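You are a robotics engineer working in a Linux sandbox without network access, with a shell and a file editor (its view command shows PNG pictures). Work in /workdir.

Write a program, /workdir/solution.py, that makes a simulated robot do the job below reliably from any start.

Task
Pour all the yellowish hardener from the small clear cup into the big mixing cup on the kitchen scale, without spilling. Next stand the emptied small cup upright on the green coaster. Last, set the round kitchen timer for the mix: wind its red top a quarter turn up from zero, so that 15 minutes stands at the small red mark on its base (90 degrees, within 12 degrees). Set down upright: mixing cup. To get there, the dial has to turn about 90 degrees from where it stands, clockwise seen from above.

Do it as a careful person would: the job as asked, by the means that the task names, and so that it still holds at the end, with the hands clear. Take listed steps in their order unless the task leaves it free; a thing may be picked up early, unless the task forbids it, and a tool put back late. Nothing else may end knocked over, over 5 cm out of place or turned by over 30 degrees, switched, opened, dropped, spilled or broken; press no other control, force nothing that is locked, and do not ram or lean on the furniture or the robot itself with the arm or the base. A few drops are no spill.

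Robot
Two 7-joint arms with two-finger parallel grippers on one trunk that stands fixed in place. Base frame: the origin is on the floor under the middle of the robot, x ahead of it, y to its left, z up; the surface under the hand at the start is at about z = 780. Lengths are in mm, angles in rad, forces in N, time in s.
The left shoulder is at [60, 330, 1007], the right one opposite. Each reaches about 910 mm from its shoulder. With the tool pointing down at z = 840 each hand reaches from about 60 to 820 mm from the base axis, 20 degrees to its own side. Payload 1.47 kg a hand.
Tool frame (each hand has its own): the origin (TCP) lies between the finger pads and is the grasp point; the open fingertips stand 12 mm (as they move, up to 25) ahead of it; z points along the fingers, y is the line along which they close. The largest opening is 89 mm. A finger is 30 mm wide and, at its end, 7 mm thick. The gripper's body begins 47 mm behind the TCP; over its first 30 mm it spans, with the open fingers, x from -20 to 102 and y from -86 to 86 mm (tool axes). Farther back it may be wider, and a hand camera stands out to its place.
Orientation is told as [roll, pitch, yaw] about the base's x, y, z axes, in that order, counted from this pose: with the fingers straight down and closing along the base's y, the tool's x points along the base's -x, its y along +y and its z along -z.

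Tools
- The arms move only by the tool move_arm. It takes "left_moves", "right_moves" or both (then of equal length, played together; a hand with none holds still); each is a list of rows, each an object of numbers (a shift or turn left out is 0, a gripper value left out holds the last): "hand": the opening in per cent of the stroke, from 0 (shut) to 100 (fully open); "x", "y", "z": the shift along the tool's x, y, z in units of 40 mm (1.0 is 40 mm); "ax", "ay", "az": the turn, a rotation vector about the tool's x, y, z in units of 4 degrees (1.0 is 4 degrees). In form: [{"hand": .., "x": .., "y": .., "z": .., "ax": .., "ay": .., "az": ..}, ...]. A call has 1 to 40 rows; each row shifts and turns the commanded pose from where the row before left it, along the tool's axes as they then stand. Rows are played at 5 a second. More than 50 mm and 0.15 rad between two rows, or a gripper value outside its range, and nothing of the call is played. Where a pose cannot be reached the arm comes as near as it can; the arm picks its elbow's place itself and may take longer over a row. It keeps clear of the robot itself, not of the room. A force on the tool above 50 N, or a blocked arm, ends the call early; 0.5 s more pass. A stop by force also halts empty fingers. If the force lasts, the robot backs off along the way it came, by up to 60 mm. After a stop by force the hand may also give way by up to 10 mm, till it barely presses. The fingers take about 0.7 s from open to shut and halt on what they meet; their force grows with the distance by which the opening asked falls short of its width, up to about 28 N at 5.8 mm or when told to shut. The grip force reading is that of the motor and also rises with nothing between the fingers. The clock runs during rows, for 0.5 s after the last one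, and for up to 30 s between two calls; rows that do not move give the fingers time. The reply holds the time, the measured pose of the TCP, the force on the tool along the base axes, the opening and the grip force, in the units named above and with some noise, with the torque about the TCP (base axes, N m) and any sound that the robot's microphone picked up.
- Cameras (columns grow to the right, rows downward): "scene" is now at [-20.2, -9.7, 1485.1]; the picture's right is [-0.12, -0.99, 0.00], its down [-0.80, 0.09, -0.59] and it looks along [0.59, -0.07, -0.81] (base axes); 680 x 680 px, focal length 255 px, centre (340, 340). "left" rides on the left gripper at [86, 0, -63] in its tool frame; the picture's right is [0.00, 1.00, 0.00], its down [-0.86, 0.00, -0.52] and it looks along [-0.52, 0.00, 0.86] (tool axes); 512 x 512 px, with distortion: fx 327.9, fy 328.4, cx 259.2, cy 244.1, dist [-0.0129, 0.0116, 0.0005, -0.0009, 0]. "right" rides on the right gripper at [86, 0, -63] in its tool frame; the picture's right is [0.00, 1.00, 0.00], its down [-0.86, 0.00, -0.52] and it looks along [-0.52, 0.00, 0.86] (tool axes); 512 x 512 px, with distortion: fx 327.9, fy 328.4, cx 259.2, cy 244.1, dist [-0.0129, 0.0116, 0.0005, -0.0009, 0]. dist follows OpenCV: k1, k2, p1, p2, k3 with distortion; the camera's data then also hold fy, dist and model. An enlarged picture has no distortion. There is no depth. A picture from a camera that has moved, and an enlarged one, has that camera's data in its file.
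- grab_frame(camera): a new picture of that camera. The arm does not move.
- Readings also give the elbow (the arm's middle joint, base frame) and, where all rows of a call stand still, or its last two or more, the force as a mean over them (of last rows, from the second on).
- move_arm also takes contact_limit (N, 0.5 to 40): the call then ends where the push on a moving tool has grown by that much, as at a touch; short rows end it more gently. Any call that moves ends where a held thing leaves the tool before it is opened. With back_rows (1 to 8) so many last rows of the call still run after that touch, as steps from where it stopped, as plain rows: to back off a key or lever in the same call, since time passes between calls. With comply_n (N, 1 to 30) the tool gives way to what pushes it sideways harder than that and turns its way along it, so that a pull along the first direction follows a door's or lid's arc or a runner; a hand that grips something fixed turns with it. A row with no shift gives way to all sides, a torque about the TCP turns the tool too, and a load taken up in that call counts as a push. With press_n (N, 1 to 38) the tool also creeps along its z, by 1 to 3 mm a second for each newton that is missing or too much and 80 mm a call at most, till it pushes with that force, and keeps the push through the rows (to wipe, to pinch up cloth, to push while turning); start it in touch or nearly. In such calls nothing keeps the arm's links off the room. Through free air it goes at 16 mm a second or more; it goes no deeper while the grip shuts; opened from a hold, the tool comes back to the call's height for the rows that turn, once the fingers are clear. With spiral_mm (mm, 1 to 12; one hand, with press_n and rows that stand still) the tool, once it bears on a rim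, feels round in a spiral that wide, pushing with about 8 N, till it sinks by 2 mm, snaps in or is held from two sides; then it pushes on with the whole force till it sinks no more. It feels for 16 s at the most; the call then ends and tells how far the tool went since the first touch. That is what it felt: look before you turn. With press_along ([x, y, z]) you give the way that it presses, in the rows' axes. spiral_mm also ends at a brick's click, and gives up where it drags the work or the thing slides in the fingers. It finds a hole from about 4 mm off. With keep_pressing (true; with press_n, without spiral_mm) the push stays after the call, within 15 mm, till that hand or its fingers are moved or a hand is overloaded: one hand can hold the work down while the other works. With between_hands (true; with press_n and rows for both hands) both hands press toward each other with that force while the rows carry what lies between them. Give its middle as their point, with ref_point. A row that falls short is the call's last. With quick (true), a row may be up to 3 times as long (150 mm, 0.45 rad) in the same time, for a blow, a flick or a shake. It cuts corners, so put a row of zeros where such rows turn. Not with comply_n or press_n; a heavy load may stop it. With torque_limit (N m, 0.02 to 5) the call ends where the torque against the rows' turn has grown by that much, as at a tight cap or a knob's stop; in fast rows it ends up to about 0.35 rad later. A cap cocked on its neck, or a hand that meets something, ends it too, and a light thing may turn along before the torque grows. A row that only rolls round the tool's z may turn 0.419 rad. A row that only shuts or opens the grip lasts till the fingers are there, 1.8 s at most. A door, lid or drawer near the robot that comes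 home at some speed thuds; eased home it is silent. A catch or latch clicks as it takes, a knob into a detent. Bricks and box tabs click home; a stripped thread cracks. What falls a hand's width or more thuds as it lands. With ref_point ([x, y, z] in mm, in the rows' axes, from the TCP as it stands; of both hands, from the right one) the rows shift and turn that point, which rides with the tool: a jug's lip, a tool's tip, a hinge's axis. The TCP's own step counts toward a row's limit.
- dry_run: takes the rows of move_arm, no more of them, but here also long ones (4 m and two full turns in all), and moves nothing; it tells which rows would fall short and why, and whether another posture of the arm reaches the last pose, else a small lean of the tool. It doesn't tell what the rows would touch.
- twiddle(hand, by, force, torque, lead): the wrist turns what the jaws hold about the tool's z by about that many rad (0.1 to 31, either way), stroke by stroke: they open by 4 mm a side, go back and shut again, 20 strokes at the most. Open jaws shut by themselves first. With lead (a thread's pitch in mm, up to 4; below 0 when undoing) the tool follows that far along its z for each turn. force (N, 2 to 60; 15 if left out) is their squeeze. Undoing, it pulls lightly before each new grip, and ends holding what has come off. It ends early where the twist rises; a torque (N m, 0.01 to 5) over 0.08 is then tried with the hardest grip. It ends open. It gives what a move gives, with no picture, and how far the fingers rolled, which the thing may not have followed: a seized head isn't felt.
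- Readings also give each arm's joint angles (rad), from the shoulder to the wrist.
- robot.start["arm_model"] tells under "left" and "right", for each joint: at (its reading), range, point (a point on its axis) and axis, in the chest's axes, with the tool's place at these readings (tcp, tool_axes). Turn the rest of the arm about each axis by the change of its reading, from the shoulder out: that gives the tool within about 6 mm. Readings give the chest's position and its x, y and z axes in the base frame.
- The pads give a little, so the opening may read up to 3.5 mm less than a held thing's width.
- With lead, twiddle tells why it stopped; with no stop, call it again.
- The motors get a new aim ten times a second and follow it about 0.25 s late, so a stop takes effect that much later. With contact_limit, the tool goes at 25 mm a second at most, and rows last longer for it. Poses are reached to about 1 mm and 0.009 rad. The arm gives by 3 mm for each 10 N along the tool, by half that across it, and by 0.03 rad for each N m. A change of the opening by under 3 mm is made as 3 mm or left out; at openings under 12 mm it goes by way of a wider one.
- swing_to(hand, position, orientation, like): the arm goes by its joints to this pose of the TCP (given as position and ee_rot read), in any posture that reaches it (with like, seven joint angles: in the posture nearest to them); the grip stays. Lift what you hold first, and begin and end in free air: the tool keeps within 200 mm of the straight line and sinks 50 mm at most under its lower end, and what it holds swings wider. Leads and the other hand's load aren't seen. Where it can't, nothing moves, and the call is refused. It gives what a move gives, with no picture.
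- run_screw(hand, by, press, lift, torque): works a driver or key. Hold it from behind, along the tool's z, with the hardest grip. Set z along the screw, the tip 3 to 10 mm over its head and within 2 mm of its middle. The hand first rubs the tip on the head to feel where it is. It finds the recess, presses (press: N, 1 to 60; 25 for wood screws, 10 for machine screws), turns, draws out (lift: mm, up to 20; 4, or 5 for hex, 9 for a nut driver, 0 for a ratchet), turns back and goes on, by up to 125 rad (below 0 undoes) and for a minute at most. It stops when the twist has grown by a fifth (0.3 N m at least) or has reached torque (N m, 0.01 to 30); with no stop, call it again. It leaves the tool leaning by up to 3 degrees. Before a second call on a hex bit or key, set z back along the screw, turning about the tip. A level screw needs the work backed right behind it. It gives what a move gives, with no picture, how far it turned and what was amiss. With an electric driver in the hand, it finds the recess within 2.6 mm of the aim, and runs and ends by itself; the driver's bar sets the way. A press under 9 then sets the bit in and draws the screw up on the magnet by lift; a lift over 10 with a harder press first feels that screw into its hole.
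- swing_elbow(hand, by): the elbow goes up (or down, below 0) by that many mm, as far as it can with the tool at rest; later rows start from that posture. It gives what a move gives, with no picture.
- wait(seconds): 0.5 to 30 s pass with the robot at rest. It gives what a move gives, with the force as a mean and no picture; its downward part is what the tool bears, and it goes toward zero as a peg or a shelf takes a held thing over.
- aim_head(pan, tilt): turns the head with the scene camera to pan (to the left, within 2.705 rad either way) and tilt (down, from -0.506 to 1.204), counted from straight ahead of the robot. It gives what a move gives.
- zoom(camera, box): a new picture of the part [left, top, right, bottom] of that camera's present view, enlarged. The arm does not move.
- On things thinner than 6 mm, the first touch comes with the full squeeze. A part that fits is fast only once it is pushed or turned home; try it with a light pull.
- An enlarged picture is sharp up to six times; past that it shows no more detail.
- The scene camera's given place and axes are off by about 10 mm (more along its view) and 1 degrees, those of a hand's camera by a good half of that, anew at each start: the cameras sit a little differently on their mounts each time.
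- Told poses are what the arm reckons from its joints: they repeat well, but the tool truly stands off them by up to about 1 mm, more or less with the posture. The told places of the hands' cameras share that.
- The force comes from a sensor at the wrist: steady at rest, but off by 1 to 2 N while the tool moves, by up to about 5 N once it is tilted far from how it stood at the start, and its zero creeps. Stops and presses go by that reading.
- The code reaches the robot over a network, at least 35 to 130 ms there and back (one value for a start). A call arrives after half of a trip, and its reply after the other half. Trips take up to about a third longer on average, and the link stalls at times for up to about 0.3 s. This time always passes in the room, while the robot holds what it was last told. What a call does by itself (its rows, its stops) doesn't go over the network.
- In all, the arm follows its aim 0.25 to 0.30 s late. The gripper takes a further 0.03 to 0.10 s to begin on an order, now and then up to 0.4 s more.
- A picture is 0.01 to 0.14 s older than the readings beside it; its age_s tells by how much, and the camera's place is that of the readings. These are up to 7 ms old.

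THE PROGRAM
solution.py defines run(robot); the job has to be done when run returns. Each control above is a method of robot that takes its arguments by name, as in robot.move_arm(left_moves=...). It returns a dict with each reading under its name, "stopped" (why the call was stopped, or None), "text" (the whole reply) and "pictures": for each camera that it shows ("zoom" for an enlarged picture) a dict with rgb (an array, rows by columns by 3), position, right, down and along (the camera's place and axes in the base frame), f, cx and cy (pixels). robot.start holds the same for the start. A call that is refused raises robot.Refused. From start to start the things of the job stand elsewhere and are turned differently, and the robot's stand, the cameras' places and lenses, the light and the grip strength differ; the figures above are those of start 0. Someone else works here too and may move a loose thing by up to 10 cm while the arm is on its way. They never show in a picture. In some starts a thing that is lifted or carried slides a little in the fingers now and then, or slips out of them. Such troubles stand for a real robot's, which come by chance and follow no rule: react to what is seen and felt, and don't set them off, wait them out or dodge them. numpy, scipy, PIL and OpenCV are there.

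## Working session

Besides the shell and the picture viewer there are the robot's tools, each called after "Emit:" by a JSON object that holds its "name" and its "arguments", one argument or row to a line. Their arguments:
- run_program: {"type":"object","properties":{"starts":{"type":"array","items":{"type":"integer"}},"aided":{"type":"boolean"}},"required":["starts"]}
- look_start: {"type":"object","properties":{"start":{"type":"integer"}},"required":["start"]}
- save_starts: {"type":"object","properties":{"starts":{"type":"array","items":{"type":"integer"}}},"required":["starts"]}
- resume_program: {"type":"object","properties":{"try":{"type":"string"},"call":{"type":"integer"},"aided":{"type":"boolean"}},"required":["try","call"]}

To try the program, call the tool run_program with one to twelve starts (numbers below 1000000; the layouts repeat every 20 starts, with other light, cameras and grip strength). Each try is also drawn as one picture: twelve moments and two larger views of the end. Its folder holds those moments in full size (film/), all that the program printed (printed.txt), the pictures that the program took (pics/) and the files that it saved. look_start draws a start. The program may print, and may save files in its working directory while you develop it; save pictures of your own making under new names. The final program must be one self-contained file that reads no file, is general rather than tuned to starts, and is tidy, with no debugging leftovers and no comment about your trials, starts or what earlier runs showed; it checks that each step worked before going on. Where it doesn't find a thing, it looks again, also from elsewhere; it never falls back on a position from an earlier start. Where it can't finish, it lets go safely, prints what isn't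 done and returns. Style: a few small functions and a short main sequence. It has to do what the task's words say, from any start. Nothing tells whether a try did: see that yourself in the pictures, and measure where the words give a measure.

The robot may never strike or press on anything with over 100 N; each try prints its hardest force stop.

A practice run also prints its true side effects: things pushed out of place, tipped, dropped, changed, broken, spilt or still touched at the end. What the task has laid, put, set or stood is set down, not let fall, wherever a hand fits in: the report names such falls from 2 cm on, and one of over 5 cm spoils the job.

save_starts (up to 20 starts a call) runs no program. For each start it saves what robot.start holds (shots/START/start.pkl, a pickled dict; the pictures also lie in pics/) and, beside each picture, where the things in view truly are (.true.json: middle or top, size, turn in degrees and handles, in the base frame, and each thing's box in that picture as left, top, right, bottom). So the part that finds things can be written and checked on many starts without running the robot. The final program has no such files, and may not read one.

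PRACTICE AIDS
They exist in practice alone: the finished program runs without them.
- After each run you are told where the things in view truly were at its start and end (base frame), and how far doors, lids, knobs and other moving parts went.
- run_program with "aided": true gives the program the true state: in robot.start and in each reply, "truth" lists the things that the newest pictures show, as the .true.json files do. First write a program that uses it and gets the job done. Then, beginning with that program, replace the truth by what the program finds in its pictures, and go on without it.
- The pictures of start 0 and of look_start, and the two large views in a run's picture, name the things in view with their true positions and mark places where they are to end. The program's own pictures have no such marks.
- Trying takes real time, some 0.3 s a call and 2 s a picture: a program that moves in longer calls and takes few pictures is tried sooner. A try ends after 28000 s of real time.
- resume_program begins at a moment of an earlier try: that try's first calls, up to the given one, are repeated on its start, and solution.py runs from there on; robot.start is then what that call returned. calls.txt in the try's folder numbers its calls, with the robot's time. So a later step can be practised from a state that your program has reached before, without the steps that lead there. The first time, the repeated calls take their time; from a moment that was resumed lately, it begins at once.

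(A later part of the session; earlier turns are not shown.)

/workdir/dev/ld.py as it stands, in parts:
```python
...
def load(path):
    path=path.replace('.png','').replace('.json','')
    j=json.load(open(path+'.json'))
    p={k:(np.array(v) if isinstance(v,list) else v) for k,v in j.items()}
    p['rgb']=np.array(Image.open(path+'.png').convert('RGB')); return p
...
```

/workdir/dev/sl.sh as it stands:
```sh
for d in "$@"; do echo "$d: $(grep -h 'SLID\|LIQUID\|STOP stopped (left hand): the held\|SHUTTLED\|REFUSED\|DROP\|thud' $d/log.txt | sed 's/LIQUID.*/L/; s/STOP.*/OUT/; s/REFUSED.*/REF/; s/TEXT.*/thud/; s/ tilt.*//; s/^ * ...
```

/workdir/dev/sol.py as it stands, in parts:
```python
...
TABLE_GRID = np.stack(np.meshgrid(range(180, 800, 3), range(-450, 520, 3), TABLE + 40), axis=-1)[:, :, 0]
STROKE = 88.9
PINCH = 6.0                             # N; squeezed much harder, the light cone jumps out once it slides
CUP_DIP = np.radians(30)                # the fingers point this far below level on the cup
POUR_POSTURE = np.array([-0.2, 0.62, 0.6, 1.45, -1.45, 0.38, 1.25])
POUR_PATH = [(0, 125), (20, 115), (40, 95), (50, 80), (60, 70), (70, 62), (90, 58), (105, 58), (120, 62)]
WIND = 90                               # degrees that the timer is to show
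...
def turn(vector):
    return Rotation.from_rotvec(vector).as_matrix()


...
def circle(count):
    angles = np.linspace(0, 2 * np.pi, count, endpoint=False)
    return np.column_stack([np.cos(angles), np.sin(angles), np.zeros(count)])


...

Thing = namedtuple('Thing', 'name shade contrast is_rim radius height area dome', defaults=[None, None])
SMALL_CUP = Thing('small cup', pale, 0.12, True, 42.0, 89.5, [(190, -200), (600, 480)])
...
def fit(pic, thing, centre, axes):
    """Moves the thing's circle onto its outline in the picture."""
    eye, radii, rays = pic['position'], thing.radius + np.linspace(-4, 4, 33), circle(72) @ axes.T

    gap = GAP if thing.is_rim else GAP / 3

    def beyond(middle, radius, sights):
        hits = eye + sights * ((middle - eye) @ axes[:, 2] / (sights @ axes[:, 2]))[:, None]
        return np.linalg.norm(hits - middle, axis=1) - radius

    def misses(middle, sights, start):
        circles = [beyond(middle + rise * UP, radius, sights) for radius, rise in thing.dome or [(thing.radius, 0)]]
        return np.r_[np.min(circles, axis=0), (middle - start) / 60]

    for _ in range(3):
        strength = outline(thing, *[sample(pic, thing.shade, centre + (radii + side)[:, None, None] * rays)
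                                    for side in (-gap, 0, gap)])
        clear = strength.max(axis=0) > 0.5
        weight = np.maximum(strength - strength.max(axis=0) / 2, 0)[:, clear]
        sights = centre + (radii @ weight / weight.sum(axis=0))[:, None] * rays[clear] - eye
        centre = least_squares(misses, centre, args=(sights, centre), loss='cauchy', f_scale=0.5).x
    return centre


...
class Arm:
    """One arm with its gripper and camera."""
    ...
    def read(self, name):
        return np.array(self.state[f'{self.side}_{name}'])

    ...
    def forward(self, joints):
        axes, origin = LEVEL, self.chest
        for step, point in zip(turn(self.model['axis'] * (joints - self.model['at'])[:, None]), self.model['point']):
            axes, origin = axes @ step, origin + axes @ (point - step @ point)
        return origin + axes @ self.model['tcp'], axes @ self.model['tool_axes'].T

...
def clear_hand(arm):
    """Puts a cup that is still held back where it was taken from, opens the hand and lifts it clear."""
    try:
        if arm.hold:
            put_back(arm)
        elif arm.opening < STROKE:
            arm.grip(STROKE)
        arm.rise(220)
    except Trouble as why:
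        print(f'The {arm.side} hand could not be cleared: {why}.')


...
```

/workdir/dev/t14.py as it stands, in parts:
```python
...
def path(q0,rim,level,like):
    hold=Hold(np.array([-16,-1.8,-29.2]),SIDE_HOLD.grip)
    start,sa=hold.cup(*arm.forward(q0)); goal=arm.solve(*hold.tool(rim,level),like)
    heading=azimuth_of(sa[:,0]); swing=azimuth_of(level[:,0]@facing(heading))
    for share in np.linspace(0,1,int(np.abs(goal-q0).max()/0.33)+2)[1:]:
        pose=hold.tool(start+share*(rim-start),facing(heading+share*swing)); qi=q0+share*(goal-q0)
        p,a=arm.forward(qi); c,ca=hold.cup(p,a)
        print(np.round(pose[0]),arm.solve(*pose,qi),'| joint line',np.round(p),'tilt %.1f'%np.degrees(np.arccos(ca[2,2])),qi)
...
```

```bash
cd /workdir && grep -n "SLID\|HOLD\|LIQUID\|coaster\|STOP\|move_arm" runs/025_start24/log.txt | cut -c1-220 | sed -n 8,60p; bash dev/sl.sh runs/025_*; grep -B3 -A6 REFUSED runs/025_start22/log.txt | cut -c1-200
```

```text
33: 41  42.9 move_arm left [462.3, 32.5, 836.6] w 73.2 g 10.2 F [-0.4, 0.5, 1.8] q [-0.24, 0.68, 0.38, 2.28, -1.46, -0.78, 0.21] 
34: 42  44.2 move_arm left [461.9, 31.8, 856.0] w 73.2 g 10.0 F [-0.4, 0.4, 0.3] q [-0.25, 0.62, 0.39, 2.28, -1.5, -0.78, 0.29] 
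39: 43  44.2 HOLD [-12.4, -1.3, -29.3] [0.0, 0.0, -0.0] true [-5.9, -0.2, 13.8] 0
40: 44  46.6 move_arm left [461.8, 31.9, 936.2] w 72.8 g 8.9 F [-0.4, 0.2, 0.0] q [-0.25, 0.4, 0.4, 2.22, -1.67, -0.83, 0.65] 
41: 46  47.7 SLID [2.0, 0.0, 1.0] tilt 2 [464.0, 21.0, 925.0]
49: 50  50.3 HOLD [-15.8, -0.7, -30.7] [-0.5, 3.3, 0.0] true [-3.7, -0.0, 16.5] 4
59: 56  56.8 HOLD [-19.0, 0.5, -31.4] [-0.5, 3.3, 0.0] true [-2.6, -0.5, 17.0] 5
61: 58  61.6 move_arm left [833.4, 148.9, 1062.6] w 71.5 g 6.3 F [0.4, -1.4, -1.8] q [0.08, 0.65, 0.36, 1.33, -1.7, 0.68, 0.97] 
66: 59  61.6 HOLD [-20.6, 1.5, -31.0] [-0.5, 3.3, 0.0] true [-0.8, 0.7, 16.5] 40
67: 60  70.1 move_arm left [830.1, 125.3, 1064.5] w 71.5 g 6.4 F [0.2, -2.3, -1.6] q [0.32, 0.74, 0.2, 1.32, -2.03, 1.03, 0.54] 
72: 61  70.1 HOLD [-20.3, -1.1, -35.7] [-1.9, 13.4, -0.0] true [-0.9, 0.6, 16.7] 90
73: 62  75.0 move_arm left [830.5, 106.0, 1079.4] w 71.5 g 5.1 F [0.2, -1.9, -1.0] q [0.37, 0.68, 0.07, 1.41, -2.34, 0.92, 0.31] 
78: 63  75.0 HOLD [-20.2, -0.3, -36.0] [-1.7, 12.9, -0.0] true [-1.3, 0.8, 17.4] 121
83: 65  84.5 HOLD [-20.0, -0.1, -35.9] [-1.6, 12.7, -0.1] true [-1.3, 1.0, 17.5] 121
84: 65  84.5 LIQUID 0.000
85: 66  92.7 move_arm left [831.0, 137.8, 1128.8] w 71.5 g 5.7 F [0.3, -0.8, -0.1] q [-0.11, 0.59, 0.48, 1.32, -1.74, 0.33, 1.55] 
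86: 69  93.8 HEAD coaster [314.0, -23.0, 789.0] 0.98 err [0.0, -3.0, 0.0]
93: 76 101.3 SLID [4.0, -0.0, -1.0] tilt 3 [328.0, 39.0, 941.0]
98: 76 101.3 HOLD [-18.6, -1.7, -40.5] [0.2, 13.2, -0.3] true [2.3, 0.2, 16.3] 3
99: 77 101.3 SEE coaster 130 [315.7, -22.5, 784.2] score 0.79 err [1.7, -2.5, -4.8] 0.2s
100: 78 104.4 move_arm left [316.3, -10.6, 855.4] w 71.3 g 4.3 F [-0.6, 0.2, 1.4] q [-0.15, 0.67, 0.42, 2.38, -1.72, -0.91, 0.19] 
105: 79 104.4 HOLD [-17.7, -1.7, -40.1] [0.5, 12.8, -0.3] true [2.4, -0.2, 16.2] 7
106: 79 104.4 SEE coaster 25 [315.2, -21.9, 784.7] score 0.75 err [1.2, -1.9, -4.3] 0.0s
107: 80 106.2 move_arm left [316.5, -10.4, 848.7] w 71.3 g 4.4 F [-0.4, -0.1, 1.6] q [-0.14, 0.69, 0.42, 2.37, -1.72, -0.9, 0.19] 
108: 81 108.1 move_arm left [316.3, -10.3, 836.4] w 70.8 g 3.6 F [-0.7, 0.0, 1.5] q [-0.14, 0.73, 0.41, 2.36, -1.71, -0.88, 0.15] 
109: 81 108.1 STOP stopped in row 6 (left hand): the force on the tool 
110: 82 109.4 move_arm left [316.3, -10.3, 836.4] w 88.8 g 0.0 F [-0.6, 0.0, 1.6] q [-0.14, 0.73, 0.41, 2.36, -1.71, -0.88, 0.15] 
111: 83 112.2 move_arm left [330.2, 57.7, 909.7] w 88.8 g 0.0 F [-0.4, -0.1, 1.0] q [-0.22, 0.47, 0.32, 2.38, -1.92, -1.09, 0.39] 
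112: 84 113.1 move_arm left [330.1, 58.1, 920.1] w 88.8 g 0.1 F [-0.4, 0.0, 1.6] q [-0.22, 0.44, 0.32, 2.37, -1.92, -1.1, 0.42] 
114: 86 115.4 MOVED resin coaster [314.0, -20.0, 784.0] [313.0, -25.0, 784.0] tilt 0
116: 86 115.4 SEE coaster 40 [314.3, -25.8, 780.3] score 0.70 err [1.3, -0.8, -8.7] 0.0s
135:110 140.2 move_arm right [375.2, -427.8, 840.2] w 88.8 g 0.1 F [0.3, -0.2, -0.1] q [-0.31, -0.25, 0.01, 2.71, 0.0, 0.68, 0.31] 
136:111 141.4 move_arm right [375.3, -427.8, 840.3] w 65.9 g 0.1 F [0.2, 0.1, -0.3] q [-0.31, -0.25, 0.01, 2.71, 0.0, 0.68, 0.31] 
137:112 143.2 move_arm right [375.4, -427.8, 840.5] w 62.0 g 25.6 F [-0.7, 0.1, 2.7] q [-0.31, -0.25, 0.01, 2.71, 0.0, 0.68, 0.31] 
138:113 144.8 move_arm right [375.7, -427.9, 840.5] w 62.0 g 25.8 F [-1.8, 1.2, 8.6] q [-0.31, -0.25, 0.01, 2.71, 0.0, 0.68, 0.31] 
139:114 150.1 move_arm right [375.7, -428.0, 840.5] w 62.0 g 25.5 F [-2.7, 1.9, 10.9] q [-0.52, -0.26, 0.22, 2.71, 0.09, 0.68, 1.86] 
140:115 152.4 move_arm right [375.5, -428.0, 840.5] w 88.8 g 0.0 F [0.3, -0.1, 0.0] q [-0.51, -0.26, 0.22, 2.71, 0.09, 0.68, 1.86] 
141:116 153.8 move_arm right [374.9, -427.5, 886.5] w 88.8 g 0.2 F [0.2, 0.1, -0.1] q [-0.51, -0.38, 0.21, 2.65, 0.1, 0.86, 1.85] 
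153:132 171.7 move_arm right [374.7, -427.4, 1000.2] w 88.8 g 0.1 F [-0.1, -0.1, -0.4] q [-0.52, -0.51, 0.18, 2.42, 0.09, 1.23, 2.39] 
runs/025_start20: 76.3 L;
runs/025_start21: 78.1 L;
runs/025_start22: 24.5 REF;77.5 L;
runs/025_start23: 74.9 L;
runs/025_start24: 47.7 [2 0 1];84.5 L;101.3 [4 -0 -1];
runs/025_start25: 80.2 L;97.4 [4 0 -4];
runs/025_start26: 78.4 L;
runs/025_start27: 43.7 [2 1 2];77.6 L;86.6 [5 1 -2];93.1 [3 -1 -1];
runs/025_start28: 76.9 L;
runs/025_start29: 80.9 L;
 22  22.7 SEE small cup 30 [220.5, 267.3, 863.8] score 1.00 err [-3.5, 4.3, -6.2] 0.3s
 23  24.5 swing_to left [260.4, 277.5, 951.3] w 89.0 g 0.0 F [0.5, -0.4, 0.1] q [-0.48, 0.12, 0.56, 2.19, -3.02, -1.36, 0.3] 
 25  24.5 SEE small cup 30 [225.4, 268.5, 863.2] score 0.98 err [1.4, 5.5, -6.8] 0.2s
 26  24.5 REFUSED swing_to it found no way there; nothing moved
 27  26.3 swing_to left [229.8, 346.8, 930.1] w 89.0 g 0.1 F [0.4, 0.1, 0.3] q [-0.97, 0.29, 0.09, 2.44, -2.66, -1.39, 0.24] 
 29  26.3 SEE small cup 30 [220.3, 264.5, 862.8] score 1.00 err [-3.7, 1.5, -7.2] 0.4s
 29  26.3 SURVEY small cup [223.9, 264.5, 868.7] err [-0.1, 1.5, -1.3] mount [-3.1, -2.4, -5.2] [0.0, -0.1, 0.0] dial 0.0
 30  27.5 swing_to left [233.3, 344.1, 929.2] w 89.0 g 0.1 F [0.3, 0.5, 0.5] q [-0.96, 0.3, 0.1, 2.44, -2.65, -1.38, 0.25] 
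 31  27.5 SEE small cup 20 [223.9, 264.1, 868.2] score 1.00 err [-0.1, 1.1, -1.8] 0.2s
 32  28.9 move_arm left [232.9, 342.5, 855.3] w 89.0 g 0.2 F [0.7, -0.2, 0.2] q [-0.96, 0.53, 0.07, 2.41, -2.65, -1.2, 0.14] 
```

View /workdir/runs/025_start24/film.png

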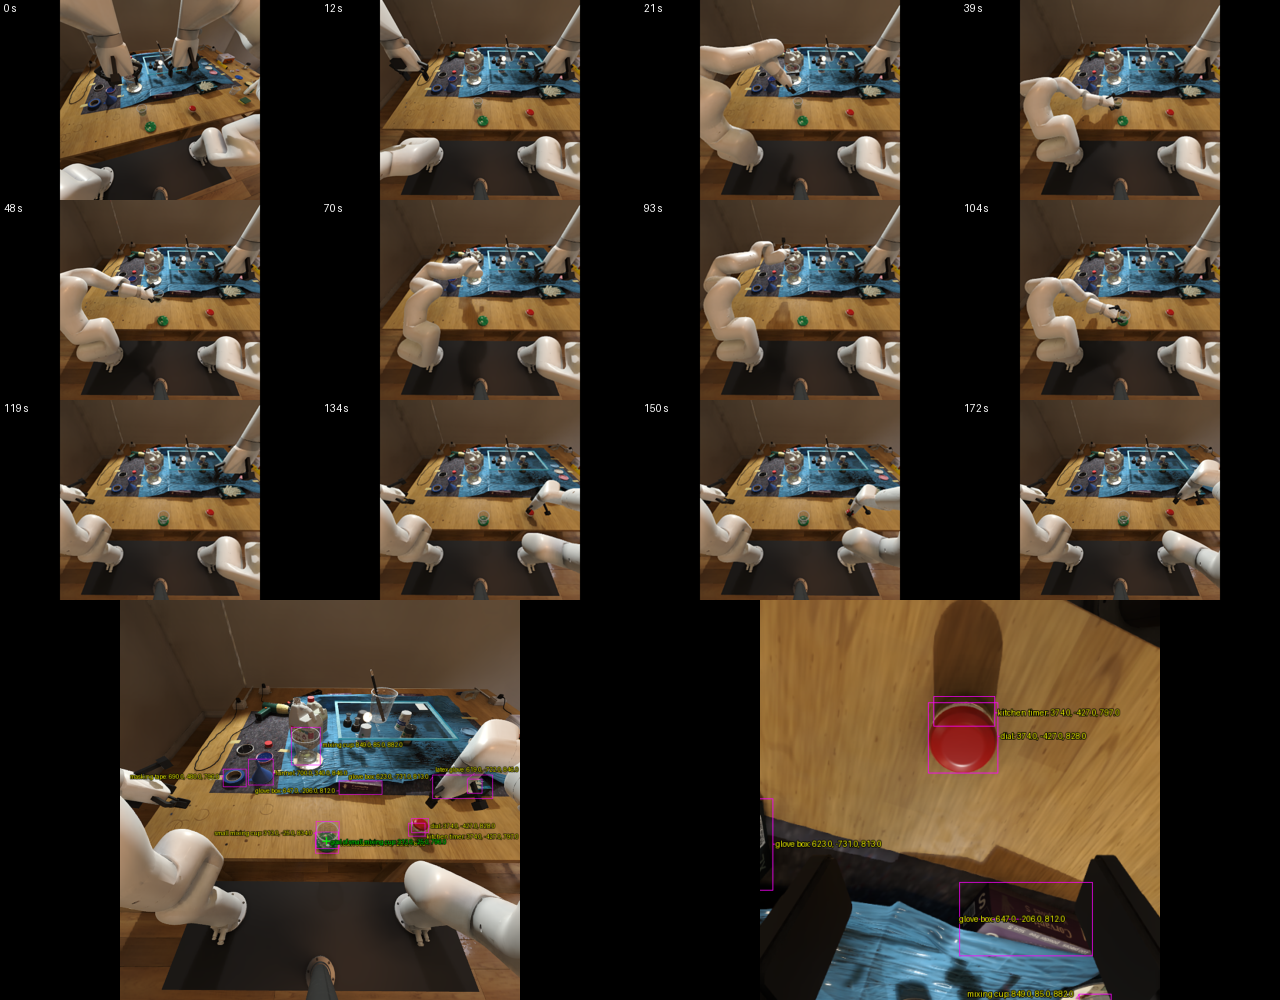

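```bash
cd /workdir && python3 - <<'E'
s = open('dev/sol.py').read()
def rep(a, b):
    global s
    assert s.count(a) == 1, a
    s = s.replace(a, b)
rep("PINCH = 6.0                             # N; squeezed much harder, the light cone jumps out once it slides",
    "PINCH = 6.0                             # N; a gentle pinch suits the light, tapered cup")
rep("STROKE = 88.9\n", "STROKE = 88.9                           # the gripper's largest opening\n")
rep("POUR_PATH = [(0, 125)", "# the cup's tilt in degrees, and the height of its lip over the mixing cup's rim\nPOUR_PATH = [(0, 125)")
rep("circle(72) @ axes.T\n\n    gap =", "circle(72) @ axes.T\n    gap =")
rep("    except Trouble as why:\n        print(f'The {arm.side} hand", "    except (Trouble, arm.robot.Refused) as why:\n        print(f'The {arm.side} hand")
rep("Thing = namedtuple(", "# A circle to look for: the shade that it shows in, its size, its height over the table and the area to search.\nThing = namedtuple(")
open('dev/sol.py', 'w').write(s)
E
cp dev/sol.py solution.py && python3 - <<'E'
import ast,re
src=open('/workdir/solution.py').read()
t=ast.parse(src)
names=[n.name for n in ast.walk(t) if isinstance(n,(ast.FunctionDef,ast.ClassDef))]
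names+=[x.id for n in t.body if isinstance(n,ast.Assign) for x in n.targets]
names+=[a.asname or a.name for n in t.body if isinstance(n,(ast.Import,ast.ImportFrom)) for a in n.names]
print('unused:',[n for n in names if len(re.findall(r'\b'+n+r'\b',src))<2])
print('long:',[i for i,l in enumerate(src.split('\n')) if len(l)>120]); print('open(' in src, 'truth' in src)
E
```

```text
unused: ['run', '__init__']
long: []
False False
```

Emit:
{"name": "run_program", "arguments": {
  "starts": [130,131,132,133,134,135,136,137,138,139,140,141]
}}

```text
start 130: the program ran to its end; ended at 252 s after 218 calls; force stops 0; side effects: none; picture: runs/026_start130/film.png
truly, at the start (base frame, mm): small mixing cup middle [435.0, 175.0, 825.0], turned 173.0 degrees; mixing cup middle [799.0, 85.0, 882.0], turned 75.0 degrees; resin coaster middle [291.0, 84.0, 784.0], turned 64.0 degrees; dial middle [400.0, -258.0, 828.0], turned to 0.0 degrees (shut 0.0, open 355.0)
truly, at the end (base frame, mm): small mixing cup middle [292.0, 85.0, 834.0], turned 67.0 degrees; mixing cup middle [799.0, 85.0, 882.0], turned 75.0 degrees; resin coaster middle [291.0, 84.0, 784.0], turned 64.0 degrees; dial middle [401.0, -257.0, 828.0], turned to 90.3 degrees (shut 0.0, open 355.0); kitchen timer middle [401.0, -257.0, 797.0], turned -66.0 degrees; glove box middle [597.0, -206.0, 812.0], turned -98.0 degrees; masking tape middle [640.0, 480.0, 796.0], turned -90.0 degrees; funnel middle [650.0, 340.0, 846.0], turned 110.0 degrees
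truly, parts that move: dial turns from 0 (shut) to 355 (open) degrees: 0 at the start, 0 to 92.4 on the way, 90.3 at the end; power key slides from 0 (shut) to 2 (open) mm: -0 at the start, -0 to -0 on the way, -0 at the end; tare key slides from 0 (shut) to 2 (open) mm: -0 at the start, -0 to -0 on the way, -0 at the end
Once more: stopped in row 2 (left hand): the held thing left the tool; the commanded pose is now the measured one.
Once more: the cup slipped out of the fingers.

start 131: the program ran to its end; ended at 169 s after 133 calls; force stops 0; side effects: none; picture: runs/026_start131/film.png
truly, at the start (base frame, mm): small mixing cup middle [277.0, 240.0, 825.0], turned -134.0 degrees; mixing cup middle [799.0, 135.0, 882.0], turned 75.0 degrees; resin coaster middle [331.0, 9.0, 784.0], turned -143.0 degrees; dial middle [304.0, -245.0, 828.0], turned to 0.0 degrees (shut 0.0, open 355.0); kitchen timer middle [304.0, -245.0, 797.0], turned -123.0 degrees
truly, at the end (base frame, mm): small mixing cup middle [330.0, 10.0, 834.0], turned -141.0 degrees; mixing cup middle [799.0, 135.0, 882.0], turned 75.0 degrees; resin coaster middle [331.0, 9.0, 784.0], turned -143.0 degrees; dial middle [305.0, -244.0, 828.0], turned to 89.4 degrees (shut 0.0, open 355.0); kitchen timer middle [305.0, -244.0, 797.0], turned -124.0 degrees; glove box middle [597.0, -156.0, 812.0], turned -98.0 degrees; masking tape middle [640.0, 530.0, 796.0], turned -90.0 degrees; funnel middle [650.0, 390.0, 846.0], turned 110.0 degrees
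truly, parts that move: dial turns from 0 (shut) to 355 (open) degrees: 0 at the start, 0 to 91.3 on the way, 89.4 at the end; power key slides from 0 (shut) to 2 (open) mm: -0 at the start, -0 to -0 on the way, -0 at the end; tare key slides from 0 (shut) to 2 (open) mm: -0 at the start, -0 to -0 on the way, -0 at the end

start 132: the program ran to its end; ended at 167 s after 130 calls; force stops 0; side effects: none; picture: runs/026_start132/film.png
truly, at the start (base frame, mm): small mixing cup middle [497.0, 18.0, 825.0], turned 122.0 degrees; mixing cup middle [849.0, 135.0, 882.0], turned 75.0 degrees; resin coaster middle [348.0, 23.0, 784.0], turned -144.0 degrees; dial middle [332.0, -226.0, 828.0], turned to 0.0 degrees (shut 0.0, open 355.0)
truly, at the end (base frame, mm): small mixing cup middle [349.0, 23.0, 834.0], turned 99.0 degrees; mixing cup middle [849.0, 135.0, 882.0], turned 75.0 degrees; resin coaster middle [348.0, 23.0, 784.0], turned -144.0 degrees; dial middle [333.0, -225.0, 828.0], turned to 90.5 degrees (shut 0.0, open 355.0); kitchen timer middle [333.0, -225.0, 797.0], turned -50.0 degrees; glove box middle [647.0, -156.0, 812.0], turned -98.0 degrees; masking tape middle [690.0, 530.0, 796.0], turned -90.0 degrees; funnel middle [700.0, 390.0, 846.0], turned 110.0 degrees
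truly, parts that move: dial turns from 0 (shut) to 355 (open) degrees: 0 at the start, 0 to 92.4 on the way, 90.5 at the end; power key slides from 0 (shut) to 2 (open) mm: -0 at the start, -0 to -0 on the way, -0 at the end; tare key slides from 0 (shut) to 2 (open) mm: -0 at the start, -0 to -0 on the way, -0 at the end

start 133: the program ran to its end; ended at 160 s after 133 calls; force stops 0; side effects: none; picture: runs/026_start133/film.png
truly, at the start (base frame, mm): small mixing cup middle [374.0, 223.0, 825.0], turned 131.0 degrees; mixing cup middle [849.0, 135.0, 882.0], turned 75.0 degrees; resin coaster middle [355.0, -55.0, 784.0], turned 51.0 degrees; dial middle [360.0, -253.0, 828.0], turned to 0.0 degrees (shut 0.0, open 355.0)
truly, at the end (base frame, mm): small mixing cup middle [355.0, -54.0, 834.0], turned 112.0 degrees; mixing cup middle [849.0, 135.0, 882.0], turned 75.0 degrees; resin coaster middle [355.0, -55.0, 784.0], turned 51.0 degrees; dial middle [361.0, -253.0, 828.0], turned to 90.0 degrees (shut 0.0, open 355.0); kitchen timer middle [361.0, -253.0, 797.0], turned -90.0 degrees; glove box middle [647.0, -156.0, 812.0], turned -97.0 degrees; masking tape middle [690.0, 530.0, 796.0], turned -90.0 degrees; funnel middle [700.0, 390.0, 846.0], turned 110.0 degrees
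truly, parts that move: dial turns from 0 (shut) to 355 (open) degrees: 0 at the start, 0 to 91.8 on the way, 90 at the end; power key slides from 0 (shut) to 2 (open) mm: -0 at the start, -0 to -0 on the way, -0 at the end; tare key slides from 0 (shut) to 2 (open) mm: -0 at the start, -0 to -0 on the way, -0 at the end

start 134: the program ran to its end; ended at 157 s after 131 calls; force stops 0; side effects: none; picture: runs/026_start134/film.png
truly, at the start (base frame, mm): small mixing cup middle [294.0, 164.0, 825.0], turned -73.0 degrees; mixing cup middle [799.0, 135.0, 882.0], turned 75.0 degrees; resin coaster middle [439.0, -33.0, 784.0], turned -125.0 degrees; dial middle [304.0, -99.0, 828.0], turned to 0.0 degrees (shut 0.0, open 355.0); kitchen timer middle [304.0, -99.0, 797.0], turned -95.0 degrees
truly, at the end (base frame, mm): small mixing cup middle [439.0, -31.0, 834.0], turned -55.0 degrees; mixing cup middle [799.0, 135.0, 882.0], turned 75.0 degrees; resin coaster middle [439.0, -33.0, 784.0], turned -125.0 degrees; dial middle [305.0, -98.0, 828.0], turned to 88.9 degrees (shut 0.0, open 355.0); kitchen timer middle [305.0, -98.0, 797.0], turned -97.0 degrees; glove box middle [597.0, -156.0, 812.0], turned -98.0 degrees; masking tape middle [640.0, 530.0, 796.0], turned -90.0 degrees; funnel middle [650.0, 390.0, 846.0], turned 110.0 degrees
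truly, parts that move: dial turns from 0 (shut) to 355 (open) degrees: 0 at the start, 0 to 90.9 on the way, 88.9 at the end; power key slides from 0 (shut) to 2 (open) mm: -0 at the start, -0 to -0 on the way, -0 at the end; tare key slides from 0 (shut) to 2 (open) mm: -0 at the start, -0 to -0 on the way, -0 at the end

start 135: the program ran to its end; ended at 170 s after 133 calls; force stops 0; side effects: none; picture: runs/026_start135/film.png
truly, at the start (base frame, mm): small mixing cup middle [284.0, 247.0, 825.0], turned -116.0 degrees; mixing cup middle [799.0, 135.0, 882.0], turned 75.0 degrees; resin coaster middle [397.0, 25.0, 784.0], turned -55.0 degrees; dial middle [311.0, -99.0, 828.0], turned to 0.0 degrees (shut 0.0, open 355.0); kitchen timer middle [311.0, -99.0, 797.0], turned 0.0 degrees
truly, at the end (base frame, mm): small mixing cup middle [397.0, 25.0, 834.0], turned -113.0 degrees; mixing cup middle [799.0, 135.0, 882.0], turned 75.0 degrees; resin coaster middle [397.0, 25.0, 784.0], turned -55.0 degrees; dial middle [311.0, -98.0, 828.0], turned to 90.1 degrees (shut 0.0, open 355.0); kitchen timer middle [311.0, -98.0, 797.0], turned 0.0 degrees; glove box middle [597.0, -156.0, 812.0], turned -97.0 degrees; masking tape middle [640.0, 530.0, 796.0], turned -90.0 degrees; funnel middle [650.0, 390.0, 846.0], turned 110.0 degrees
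truly, parts that move: dial turns from 0 (shut) to 355 (open) degrees: 0 at the start, 0 to 92.1 on the way, 90.1 at the end; power key slides from 0 (shut) to 2 (open) mm: -0 at the start, -0 to -0 on the way, -0 at the end; tare key slides from 0 (shut) to 2 (open) mm: -0 at the start, -0 to -0 on the way, -0 at the end

start 136: the program ran to its end; ended at 160 s after 132 calls; force stops 0; side effects: none; picture: runs/026_start136/film.png
truly, at the start (base frame, mm): small mixing cup middle [359.0, 275.0, 825.0], turned -66.0 degrees; mixing cup middle [799.0, 185.0, 882.0], turned 75.0 degrees; resin coaster middle [367.0, 13.0, 784.0], turned -166.0 degrees; dial middle [322.0, -120.0, 828.0], turned to 0.0 degrees (shut 0.0, open 355.0); kitchen timer middle [322.0, -120.0, 797.0], turned 7.0 degrees
truly, at the end (base frame, mm): small mixing cup middle [367.0, 13.0, 834.0], turned -87.0 degrees; mixing cup middle [799.0, 185.0, 882.0], turned 75.0 degrees; resin coaster middle [367.0, 13.0, 784.0], turned -166.0 degrees; dial middle [323.0, -120.0, 828.0], turned to 90.6 degrees (shut 0.0, open 355.0); kitchen timer middle [323.0, -120.0, 797.0], turned 6.0 degrees; glove box middle [597.0, -106.0, 812.0], turned -98.0 degrees; funnel middle [650.0, 440.0, 846.0], turned 110.0 degrees; masking tape middle [640.0, 580.0, 796.0], turned -90.0 degrees
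truly, parts that move: dial turns from 0 (shut) to 355 (open) degrees: 0 at the start, 0 to 92.4 on the way, 90.6 at the end; power key slides from 0 (shut) to 2 (open) mm: -0 at the start, -0 to -0 on the way, -0 at the end; tare key slides from 0 (shut) to 2 (open) mm: -0 at the start, -0 to -0 on the way, -0 at the end

start 137: the program ran to its end; ended at 171 s after 132 calls; force stops 0; side effects: none; picture: runs/026_start137/film.png
truly, at the start (base frame, mm): small mixing cup middle [236.0, 82.0, 825.0], turned -101.0 degrees; mixing cup middle [799.0, 85.0, 882.0], turned 75.0 degrees; resin coaster middle [261.0, -56.0, 784.0], turned -173.0 degrees; dial middle [263.0, -331.0, 828.0], turned to 0.0 degrees (shut 0.0, open 355.0)
truly, at the end (base frame, mm): small mixing cup middle [261.0, -55.0, 834.0], turned -94.0 degrees; mixing cup middle [799.0, 85.0, 882.0], turned 75.0 degrees; resin coaster middle [261.0, -56.0, 784.0], turned -173.0 degrees; dial middle [263.0, -331.0, 828.0], turned to 90.0 degrees (shut 0.0, open 355.0); kitchen timer middle [263.0, -331.0, 797.0], turned 160.0 degrees; masking tape middle [640.0, 480.0, 796.0], turned -90.0 degrees; funnel middle [650.0, 340.0, 846.0], turned 110.0 degrees; glove box middle [597.0, -206.0, 812.0], turned -98.0 degrees
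truly, parts that move: dial turns from 0 (shut) to 355 (open) degrees: 0 at the start, 0 to 91.8 on the way, 90 at the end; power key slides from 0 (shut) to 2 (open) mm: -0 at the start, -0 to -0 on the way, -0 at the end; tare key slides from 0 (shut) to 2 (open) mm: -0 at the start, -0 to -0 on the way, -0 at the end

start 138: the program ran to its end; ended at 159 s after 133 calls; force stops 0; side effects: none; picture: runs/026_start138/film.png
truly, at the start (base frame, mm): small mixing cup middle [375.0, 300.0, 825.0], turned -63.0 degrees; mixing cup middle [799.0, 185.0, 882.0], turned 75.0 degrees; resin coaster middle [283.0, 144.0, 784.0], turned -130.0 degrees; dial middle [419.0, -177.0, 828.0], turned to 0.0 degrees (shut 0.0, open 355.0)
truly, at the end (base frame, mm): small mixing cup middle [283.0, 146.0, 834.0], turned -102.0 degrees; mixing cup middle [799.0, 185.0, 882.0], turned 75.0 degrees; resin coaster middle [283.0, 144.0, 784.0], turned -130.0 degrees; dial middle [420.0, -177.0, 828.0], turned to 90.4 degrees (shut 0.0, open 355.0); kitchen timer middle [420.0, -177.0, 797.0], turned 174.0 degrees; glove box middle [597.0, -106.0, 812.0], turned -98.0 degrees; funnel middle [650.0, 440.0, 846.0], turned 110.0 degrees; masking tape middle [640.0, 580.0, 796.0], turned -90.0 degrees
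truly, parts that move: dial turns from 0 (shut) to 355 (open) degrees: 0 at the start, 0 to 92.2 on the way, 90.4 at the end; power key slides from 0 (shut) to 2 (open) mm: -0 at the start, -0 to -0 on the way, -0 at the end; tare key slides from 0 (shut) to 2 (open) mm: -0 at the start, -0 to -0 on the way, -0 at the end

start 139: the program ran to its end; ended at 168 s after 131 calls; force stops 0; side effects: none; picture: runs/026_start139/film.png
truly, at the start (base frame, mm): small mixing cup middle [339.0, 175.0, 825.0], turned -151.0 degrees; mixing cup middle [799.0, 85.0, 882.0], turned 75.0 degrees; resin coaster middle [378.0, -126.0, 784.0], turned -140.0 degrees; dial middle [361.0, -398.0, 828.0], turned to 0.0 degrees (shut 0.0, open 355.0)
truly, at the end (base frame, mm): small mixing cup middle [379.0, -125.0, 834.0], turned -150.0 degrees; mixing cup middle [799.0, 85.0, 882.0], turned 75.0 degrees; resin coaster middle [378.0, -126.0, 784.0], turned -140.0 degrees; dial middle [362.0, -398.0, 828.0], turned to 90.1 degrees (shut 0.0, open 355.0); kitchen timer middle [362.0, -398.0, 797.0], turned -13.0 degrees; glove box middle [597.0, -206.0, 812.0], turned -98.0 degrees; latex glove middle [559.0, -694.0, 853.0]; masking tape middle [640.0, 480.0, 796.0], turned -90.0 degrees; funnel middle [650.0, 340.0, 846.0], turned 110.0 degrees; latex glove middle [569.0, -722.0, 846.0]; glove box middle [573.0, -731.0, 813.0], turned -84.0 degrees
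truly, parts that move: dial turns from 0 (shut) to 355 (open) degrees: 0 at the start, 0 to 92.2 on the way, 90.1 at the end; power key slides from 0 (shut) to 2 (open) mm: -0 at the start, -0 to -0 on the way, -0 at the end; tare key slides from 0 (shut) to 2 (open) mm: -0 at the start, -0 to -0 on the way, -0 at the end

start 140: the program ran to its end; ended at 167 s after 132 calls; force stops 0; side effects: none; picture: runs/026_start140/film.png
truly, at the start (base frame, mm): small mixing cup middle [294.0, 117.0, 825.0], turned -168.0 degrees; mixing cup middle [799.0, 135.0, 882.0], turned 75.0 degrees; resin coaster middle [267.0, -35.0, 784.0], turned 167.0 degrees; dial middle [261.0, -160.0, 828.0], turned to 0.0 degrees (shut 0.0, open 355.0); kitchen timer middle [261.0, -160.0, 797.0], turned 57.0 degrees
truly, at the end (base frame, mm): small mixing cup middle [267.0, -35.0, 834.0], turned -174.0 degrees; mixing cup middle [799.0, 135.0, 882.0], turned 75.0 degrees; resin coaster middle [267.0, -35.0, 784.0], turned 167.0 degrees; dial middle [261.0, -160.0, 828.0], turned to 90.3 degrees (shut 0.0, open 355.0); kitchen timer middle [261.0, -160.0, 797.0], turned 56.0 degrees; masking tape middle [640.0, 530.0, 796.0], turned -90.0 degrees; glove box middle [597.0, -156.0, 812.0], turned -98.0 degrees; funnel middle [650.0, 390.0, 846.0], turned 110.0 degrees
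truly, parts that move: dial turns from 0 (shut) to 355 (open) degrees: 0 at the start, 0 to 92.2 on the way, 90.3 at the end; power key slides from 0 (shut) to 2 (open) mm: -0 at the start, -0 to -0 on the way, -0 at the end; tare key slides from 0 (shut) to 2 (open) mm: -0 at the start, -0 to -0 on the way, -0 at the end

start 141: the program ran to its end; ended at 132 s after 104 calls; force stops 0; side effects: cup small tipped; picture: runs/026_start141/film.png
truly, at the start (base frame, mm): small mixing cup middle [387.0, 174.0, 825.0], turned 49.0 degrees; mixing cup middle [799.0, 85.0, 882.0], turned 75.0 degrees; resin coaster middle [425.0, -77.0, 784.0], turned -141.0 degrees; dial middle [236.0, -281.0, 828.0], turned to 0.0 degrees (shut 0.0, open 355.0)
truly, at the end (base frame, mm): small mixing cup middle [444.0, -238.0, 815.0], turned 14.0 degrees; mixing cup middle [799.0, 85.0, 882.0], turned 75.0 degrees; resin coaster middle [425.0, -77.0, 784.0], turned -141.0 degrees; dial middle [236.0, -281.0, 828.0], turned to 0.0 degrees (shut 0.0, open 355.0); funnel middle [650.0, 340.0, 846.0], turned 110.0 degrees; power key middle [719.0, 104.0, 801.0], slid to -0.0 (shut 0.0, open 2.0); kitchen timer middle [236.0, -281.0, 797.0], turned 82.0 degrees; tare key middle [736.0, 26.0, 801.0], slid to -0.0 (shut 0.0, open 2.0); masking tape middle [640.0, 480.0, 796.0], turned -90.0 degrees
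truly, parts that move: dial turns from 0 (shut) to 355 (open) degrees: 0 at the start, 0 to 0 on the way, 0 at the end; power key slides from 0 (shut) to 2 (open) mm: -0 at the start, -0 to -0 on the way, -0 at the end; tare key slides from 0 (shut) to 2 (open) mm: -0 at the start, -0 to -0 on the way, -0 at the end
Once more: the cup slipped out of the fingers.
Not done: stand the small cup on the coaster, set the timer (the small cup fell and was not found again).
```

View /workdir/runs/026_start141/film.png

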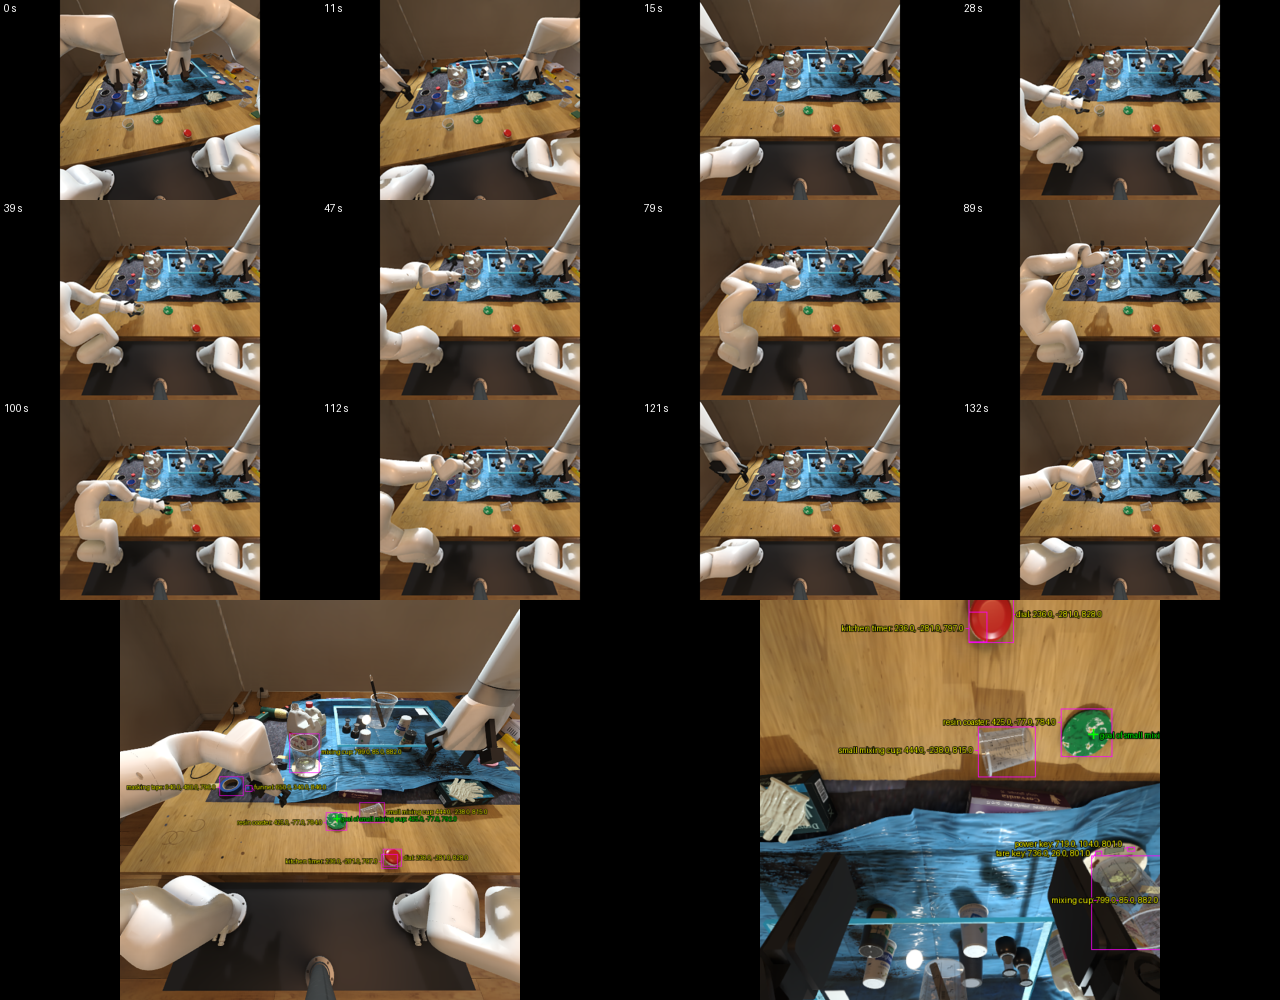

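```bash
cd /workdir && cut -c1-200 runs/026_start141/calls.txt | sed -n 60,110p; ls runs/026_start141/pics | tail -12; echo; cut -c1-160 runs/026_start130/calls.txt | sed -n 62,100p
```

```text
60 55.7 s grab_frame
61 64.9 s move_arm
62 64.9 s grab_frame
63 69.3 s move_arm
64 69.4 s grab_frame
65 78.9 s wait
66 79.0 s grab_frame
67 87.9 s move_arm
68 88.9 s aim_head
69 89.0 s grab_frame
70 89.1 s zoom
71 90.4 s swing_to
72 91.6 s swing_to
73 92.8 s swing_to
74 93.9 s swing_to
75 95.0 s swing_to
76 95.0 s grab_frame
77 96.0 s grab_frame
78 98.4 s move_arm
79 99.4 s move_arm
80 100.4 s move_arm
81 101.5 s move_arm
82 102.5 s move_arm
83 103.5 s move_arm
84 104.5 s move_arm
85 106.0 s move_arm
86 107.8 s move_arm
87 109.8 s swing_to
88 111.0 s swing_to
89 112.1 s swing_to
90 113.3 s swing_to
91 114.4 s swing_to
92 115.8 s swing_to
93 117.1 s swing_to
94 118.2 s swing_to
95 119.5 s swing_to
96 120.6 s aim_head
97 120.7 s grab_frame
98 120.8 s zoom
99 123.9 s swing_to
100 124.0 s grab_frame
101 128.6 s swing_to
102 128.7 s grab_frame
103 131.5 s swing_to
104 131.6 s grab_frame
089_left.json
089_left.png
113_scene.json
113_scene.png
114_zoom.json
114_zoom.png
116_left.json
116_left.png
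119_left.json
119_left.png
121_left.json
121_left.png

62 68.9 s move_arm
63 68.9 s grab_frame
64 78.4 s wait
65 78.5 s grab_frame
66 87.3 s move_arm
67 88.4 s aim_head
68 88.5 s grab_frame
69 88.5 s zoom
70 90.7 s swing_to
71 92.6 s swing_to
72 94.0 s swing_to
73 95.0 s swing_to
74 96.0 s swing_to
75 97.1 s swing_to
76 98.8 s move_arm
77 98.9 s grab_frame
78 99.8 s grab_frame
79 101.8 s move_arm
80 101.9 s grab_frame
81 104.2 s move_arm
82 105.2 s aim_head
83 105.3 s grab_frame
84 105.4 s zoom
85 107.4 s swing_to
86 107.4 s grab_frame
87 107.7 s grab_frame
88 109.1 s aim_head
89 109.2 s grab_frame
90 109.3 s zoom
91 110.4 s swing_to
92 110.5 s grab_frame
93 111.1 s grab_frame
94 112.9 s aim_head
95 112.9 s grab_frame
96 113.0 s zoom
97 114.1 s swing_to
98 114.1 s grab_frame
99 114.8 s grab_frame
100 117.0 s swing_to
```

```bash
cd /workdir && cat dev/model.py dev/drop.py dev/flip.py | head -80; grep -l "left th\|slipped" runs/*/printed.txt | wc -l; for f in $(grep -l "Once more: stopped\|Once more: the cup slipped" runs/*/printed.txt); do d=$(dirname $f); [ -f $d/log.txt ] && echo "$d $(grep -h 'left th' $d/log.txt | head -1 | cut -c1-12) $(grep -h -B1 'left th' $d/log.txt | head -1 | grep -o 'left \[[^]]*\]') -> $(grep -h 'FALLEN' $d/log.txt | head -1 | grep -o 'true.*')"; done
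```

```text
MODEL = {'left': {'at': [0.7833, -0.23684, 0.00017, 1.45473, 0.00087, 1.92353, -2.35846], 'range': [[-3.05433, 3.05433], [-2.02458, 2.05949], [-3.05433, 3.05433], [-0.05236, 3.15905], [-3.05433, 3.05433], [-1.65806, 3.10669], [-3.05433, 3.05433]], 'point': [[60.0, 330.0, 0.0], [60.0, 330.0, 0.0], [11.3, 378.5, 284.8], [47.4, 342.5, 297.1], [256.1, 134.6, 488.3], [256.1, 134.6, 488.3], [309.9, 80.8, 391.3]], 'axis': [[0.0, 0.0, -1.0], [0.7057, 0.7085, 0.0], [0.1663, -0.1656, -0.9721], [0.7059, 0.7084, 0.0001], [-0.6647, 0.6623, -0.3457], [0.706, 0.7082, -0.0007], [0.0003, 0.0007, 1.0]], 'slides': [False, False, False, False, False, False, False], 'tcp': [309.8, 80.7, 241.5], 'tool_axes': [[-1.0, 0.0008, 0.0003], [0.0008, 1.0, -0.0007], [-0.0003, -0.0007, -1.0]]}, 'right': {'at': [0.85573, -0.27018, -0.10751, 1.27479, -0.03456, 2.13506, -2.40733], 'range': [[-3.05433, 3.05433], [-2.02458, 2.05949], [-3.05433, 3.05433], [-0.05236, 3.15905], [-3.05433, 3.05433], [-1.65806, 3.10669], [-3.05433, 3.05433]], 'point': [[60.0, -330.0, 0.0], [60.0, -330.0, 0.0], [8.7, -389.1, 282.4], [46.0, -354.8, 296.3], [231.8, -190.7, 545.0], [231.8, -190.7, 545.0], [288.3, -139.8, 448.0]], 'axis': [[0.0, 0.0, 1.0], [-0.7551, 0.6556, 0.0], [-0.175, -0.2016, 0.9637], [-0.6829, 0.73, 0.0287], [0.6273, 0.5658, 0.5351], [-0.6696, 0.7428, -0.0005], [0.0006, -0.0002, -1.0]], 'slides': [False, False, False, False, False, False, False], 'tcp': [288.4, -139.8, 298.2], 'tool_axes': [[-1.0, 0.0006, -0.0006], [0.0006, 1.0, -0.0002], [0.0006, -0.0002, -1.0]]}}

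# ======== dev only: drop the emptied cup once ========
_loaded = hover_loaded
def hover_loaded(arm, point):
    _loaded(arm, point)
    if ST.get('dropped'): return
    ST['dropped'] = True
    rng = np.random.default_rng(int(time.time() * 1000) % 2**31)
    rim = np.array([rng.uniform(330, 560), rng.uniform(60, 220), 1000.])
    level, like = side_approach(arm, rim)
    arm.travel(*arm.hold.tool(rim, level), like)
    tip = rng.choice([0.7, -1.3]) if FLIP is None else FLIP
    p, a = arm.pose()
    arm.line([(p - (60 * UP if tip < -2 else 0), a @ turn([0, 0, tip]) if abs(tip) > 1.2 else a @ turn([0, -tip, 0]))])
    log('DROP', rim, tip, show=True)
    arm.hold = None; arm.grip(STROKE)
    arm.note(arm.robot.wait(seconds=0.5))
    arm.line([(p, a)]); raise Again('test drop')
FLIP = None
def wind_timer(arm, cup): pass
_above = grip_from_above
def grip_from_above(arm, point, heading):
    if not ST.get('flipped'):
        ST['flipped'] = True; point, heading = point - facing(heading) @ [22, 0, 3], heading + np.pi
    _above(arm, point, heading)
22
runs/019_start0   -> true [483.0, 169.0, 825.0] 0
runs/019_start2   -> true [434.0, 245.0, 815.0] 85
runs/019_start5  73  90.6 ST left [447.7, 219.5, 985.1] -> true [513.0, 289.0, 817.0] 82
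runs/019_start9   -> true [486.0, 23.0, 815.0] 85
runs/020_start13   -> true [850.0, 138.0, 843.0] 87
runs/020_start14   -> true [795.0, 134.0, 857.0] 76
runs/020_start18   -> true [799.0, 189.0, 840.0] 85
runs/020_start5   -> true [778.0, 78.0, 865.0] 1
runs/020_start7   -> true [790.0, 121.0, 864.0] 2
runs/020_start8   -> true [860.0, 155.0, 865.0] 0
runs/022_start13 176 188.8 ST  -> true [422.0, 70.0, 815.0] 85
runs/022_start14 169 176.3 ST left [432.7, 161.5, 976.5] -> true [493.0, 1.0, 830.0] 171
runs/022_start8 252 289.6 ST  -> true [410.0, 60.0, 815.0] 85
runs/023_start1   -> true [488.0, -4.0, 815.0] 85
```

```bash
cd /workdir && python3 - <<'E'
import pickle, numpy as np, glob
np.set_printoptions(precision=2, suppress=True, linewidth=160)
s=pickle.load(open(sorted(glob.glob('shots/*/start.pkl'))[0],'rb'))
import sys; sys.path.insert(0,'dev')
import sol
class R: start=s
for side in ('left','right'):
    a=sol.Arm(R,side)
    print(side,'range',a.model['range'].tolist())
    # axes at zero
    q=np.zeros(7); axes,origin=np.eye(3),a.chest
    for i,(step,point) in enumerate(zip(sol.turn(a.model['axis']*(q-a.model['at'])[:,None]),a.model['point'])):
        print(i, axes@a.model['axis'][i], origin+axes@point)
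        axes,origin=axes@step, origin+axes@(point-step@point)
    p,ax=a.forward(q); print(p, ax.T.tolist() and ax.T.round(2).tolist())
E
```

```text
left range [[-3.05433, 3.05433], [-2.02458, 2.05949], [-3.05433, 3.05433], [-0.05236, 3.15905], [-3.05433, 3.05433], [-1.65806, 3.10669], [-3.05433, 3.05433]]
0 [ 0.  0. -1.] [  59.8  330.  1007. ]
1 [-0.  1.  0.] [  59.8  330.  1007. ]
2 [ 0. -0. -1.] [  59.81  329.97 1299.97]
3 [ 0.  1. -0.] [ 112.37  330.   1299.99]
4 [ 0. -0. -1.] [  34.83  330.06 1642.38]
5 [-0.  1.  0.] [  34.83  330.06 1642.38]
6 [ 0.  0. -1.] [ -41.17  330.01 1739.37]
[ -41.18  330.07 1889.17] [[-1.0, -0.0, -0.0], [0.0, -1.0, -0.0], [-0.0, -0.0, 1.0]]
right range [[-3.05433, 3.05433], [-2.02458, 2.05949], [-3.05433, 3.05433], [-0.05236, 3.15905], [-3.05433, 3.05433], [-1.65806, 3.10669], [-3.05433, 3.05433]]
0 [0. 0. 1.] [  59.8 -330.  1007. ]
1 [0. 1. 0.] [  59.8 -330.  1007. ]
2 [-0. -0.  1.] [  59.74 -330.02 1300.01]
3 [-0.  1.  0.] [ 112.32 -329.98 1300.03]
4 [-0.  0.  1.] [  34.8  -330.03 1642.46]
5 [-0.  1. -0.] [  34.8  -330.03 1642.46]
6 [0. 0. 1.] [ -41.23 -330.01 1739.48]
[ -41.26 -329.97 1889.28] [[-1.0, -0.0, 0.0], [0.0, -1.0, 0.0], [0.0, 0.0, 1.0]]
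```

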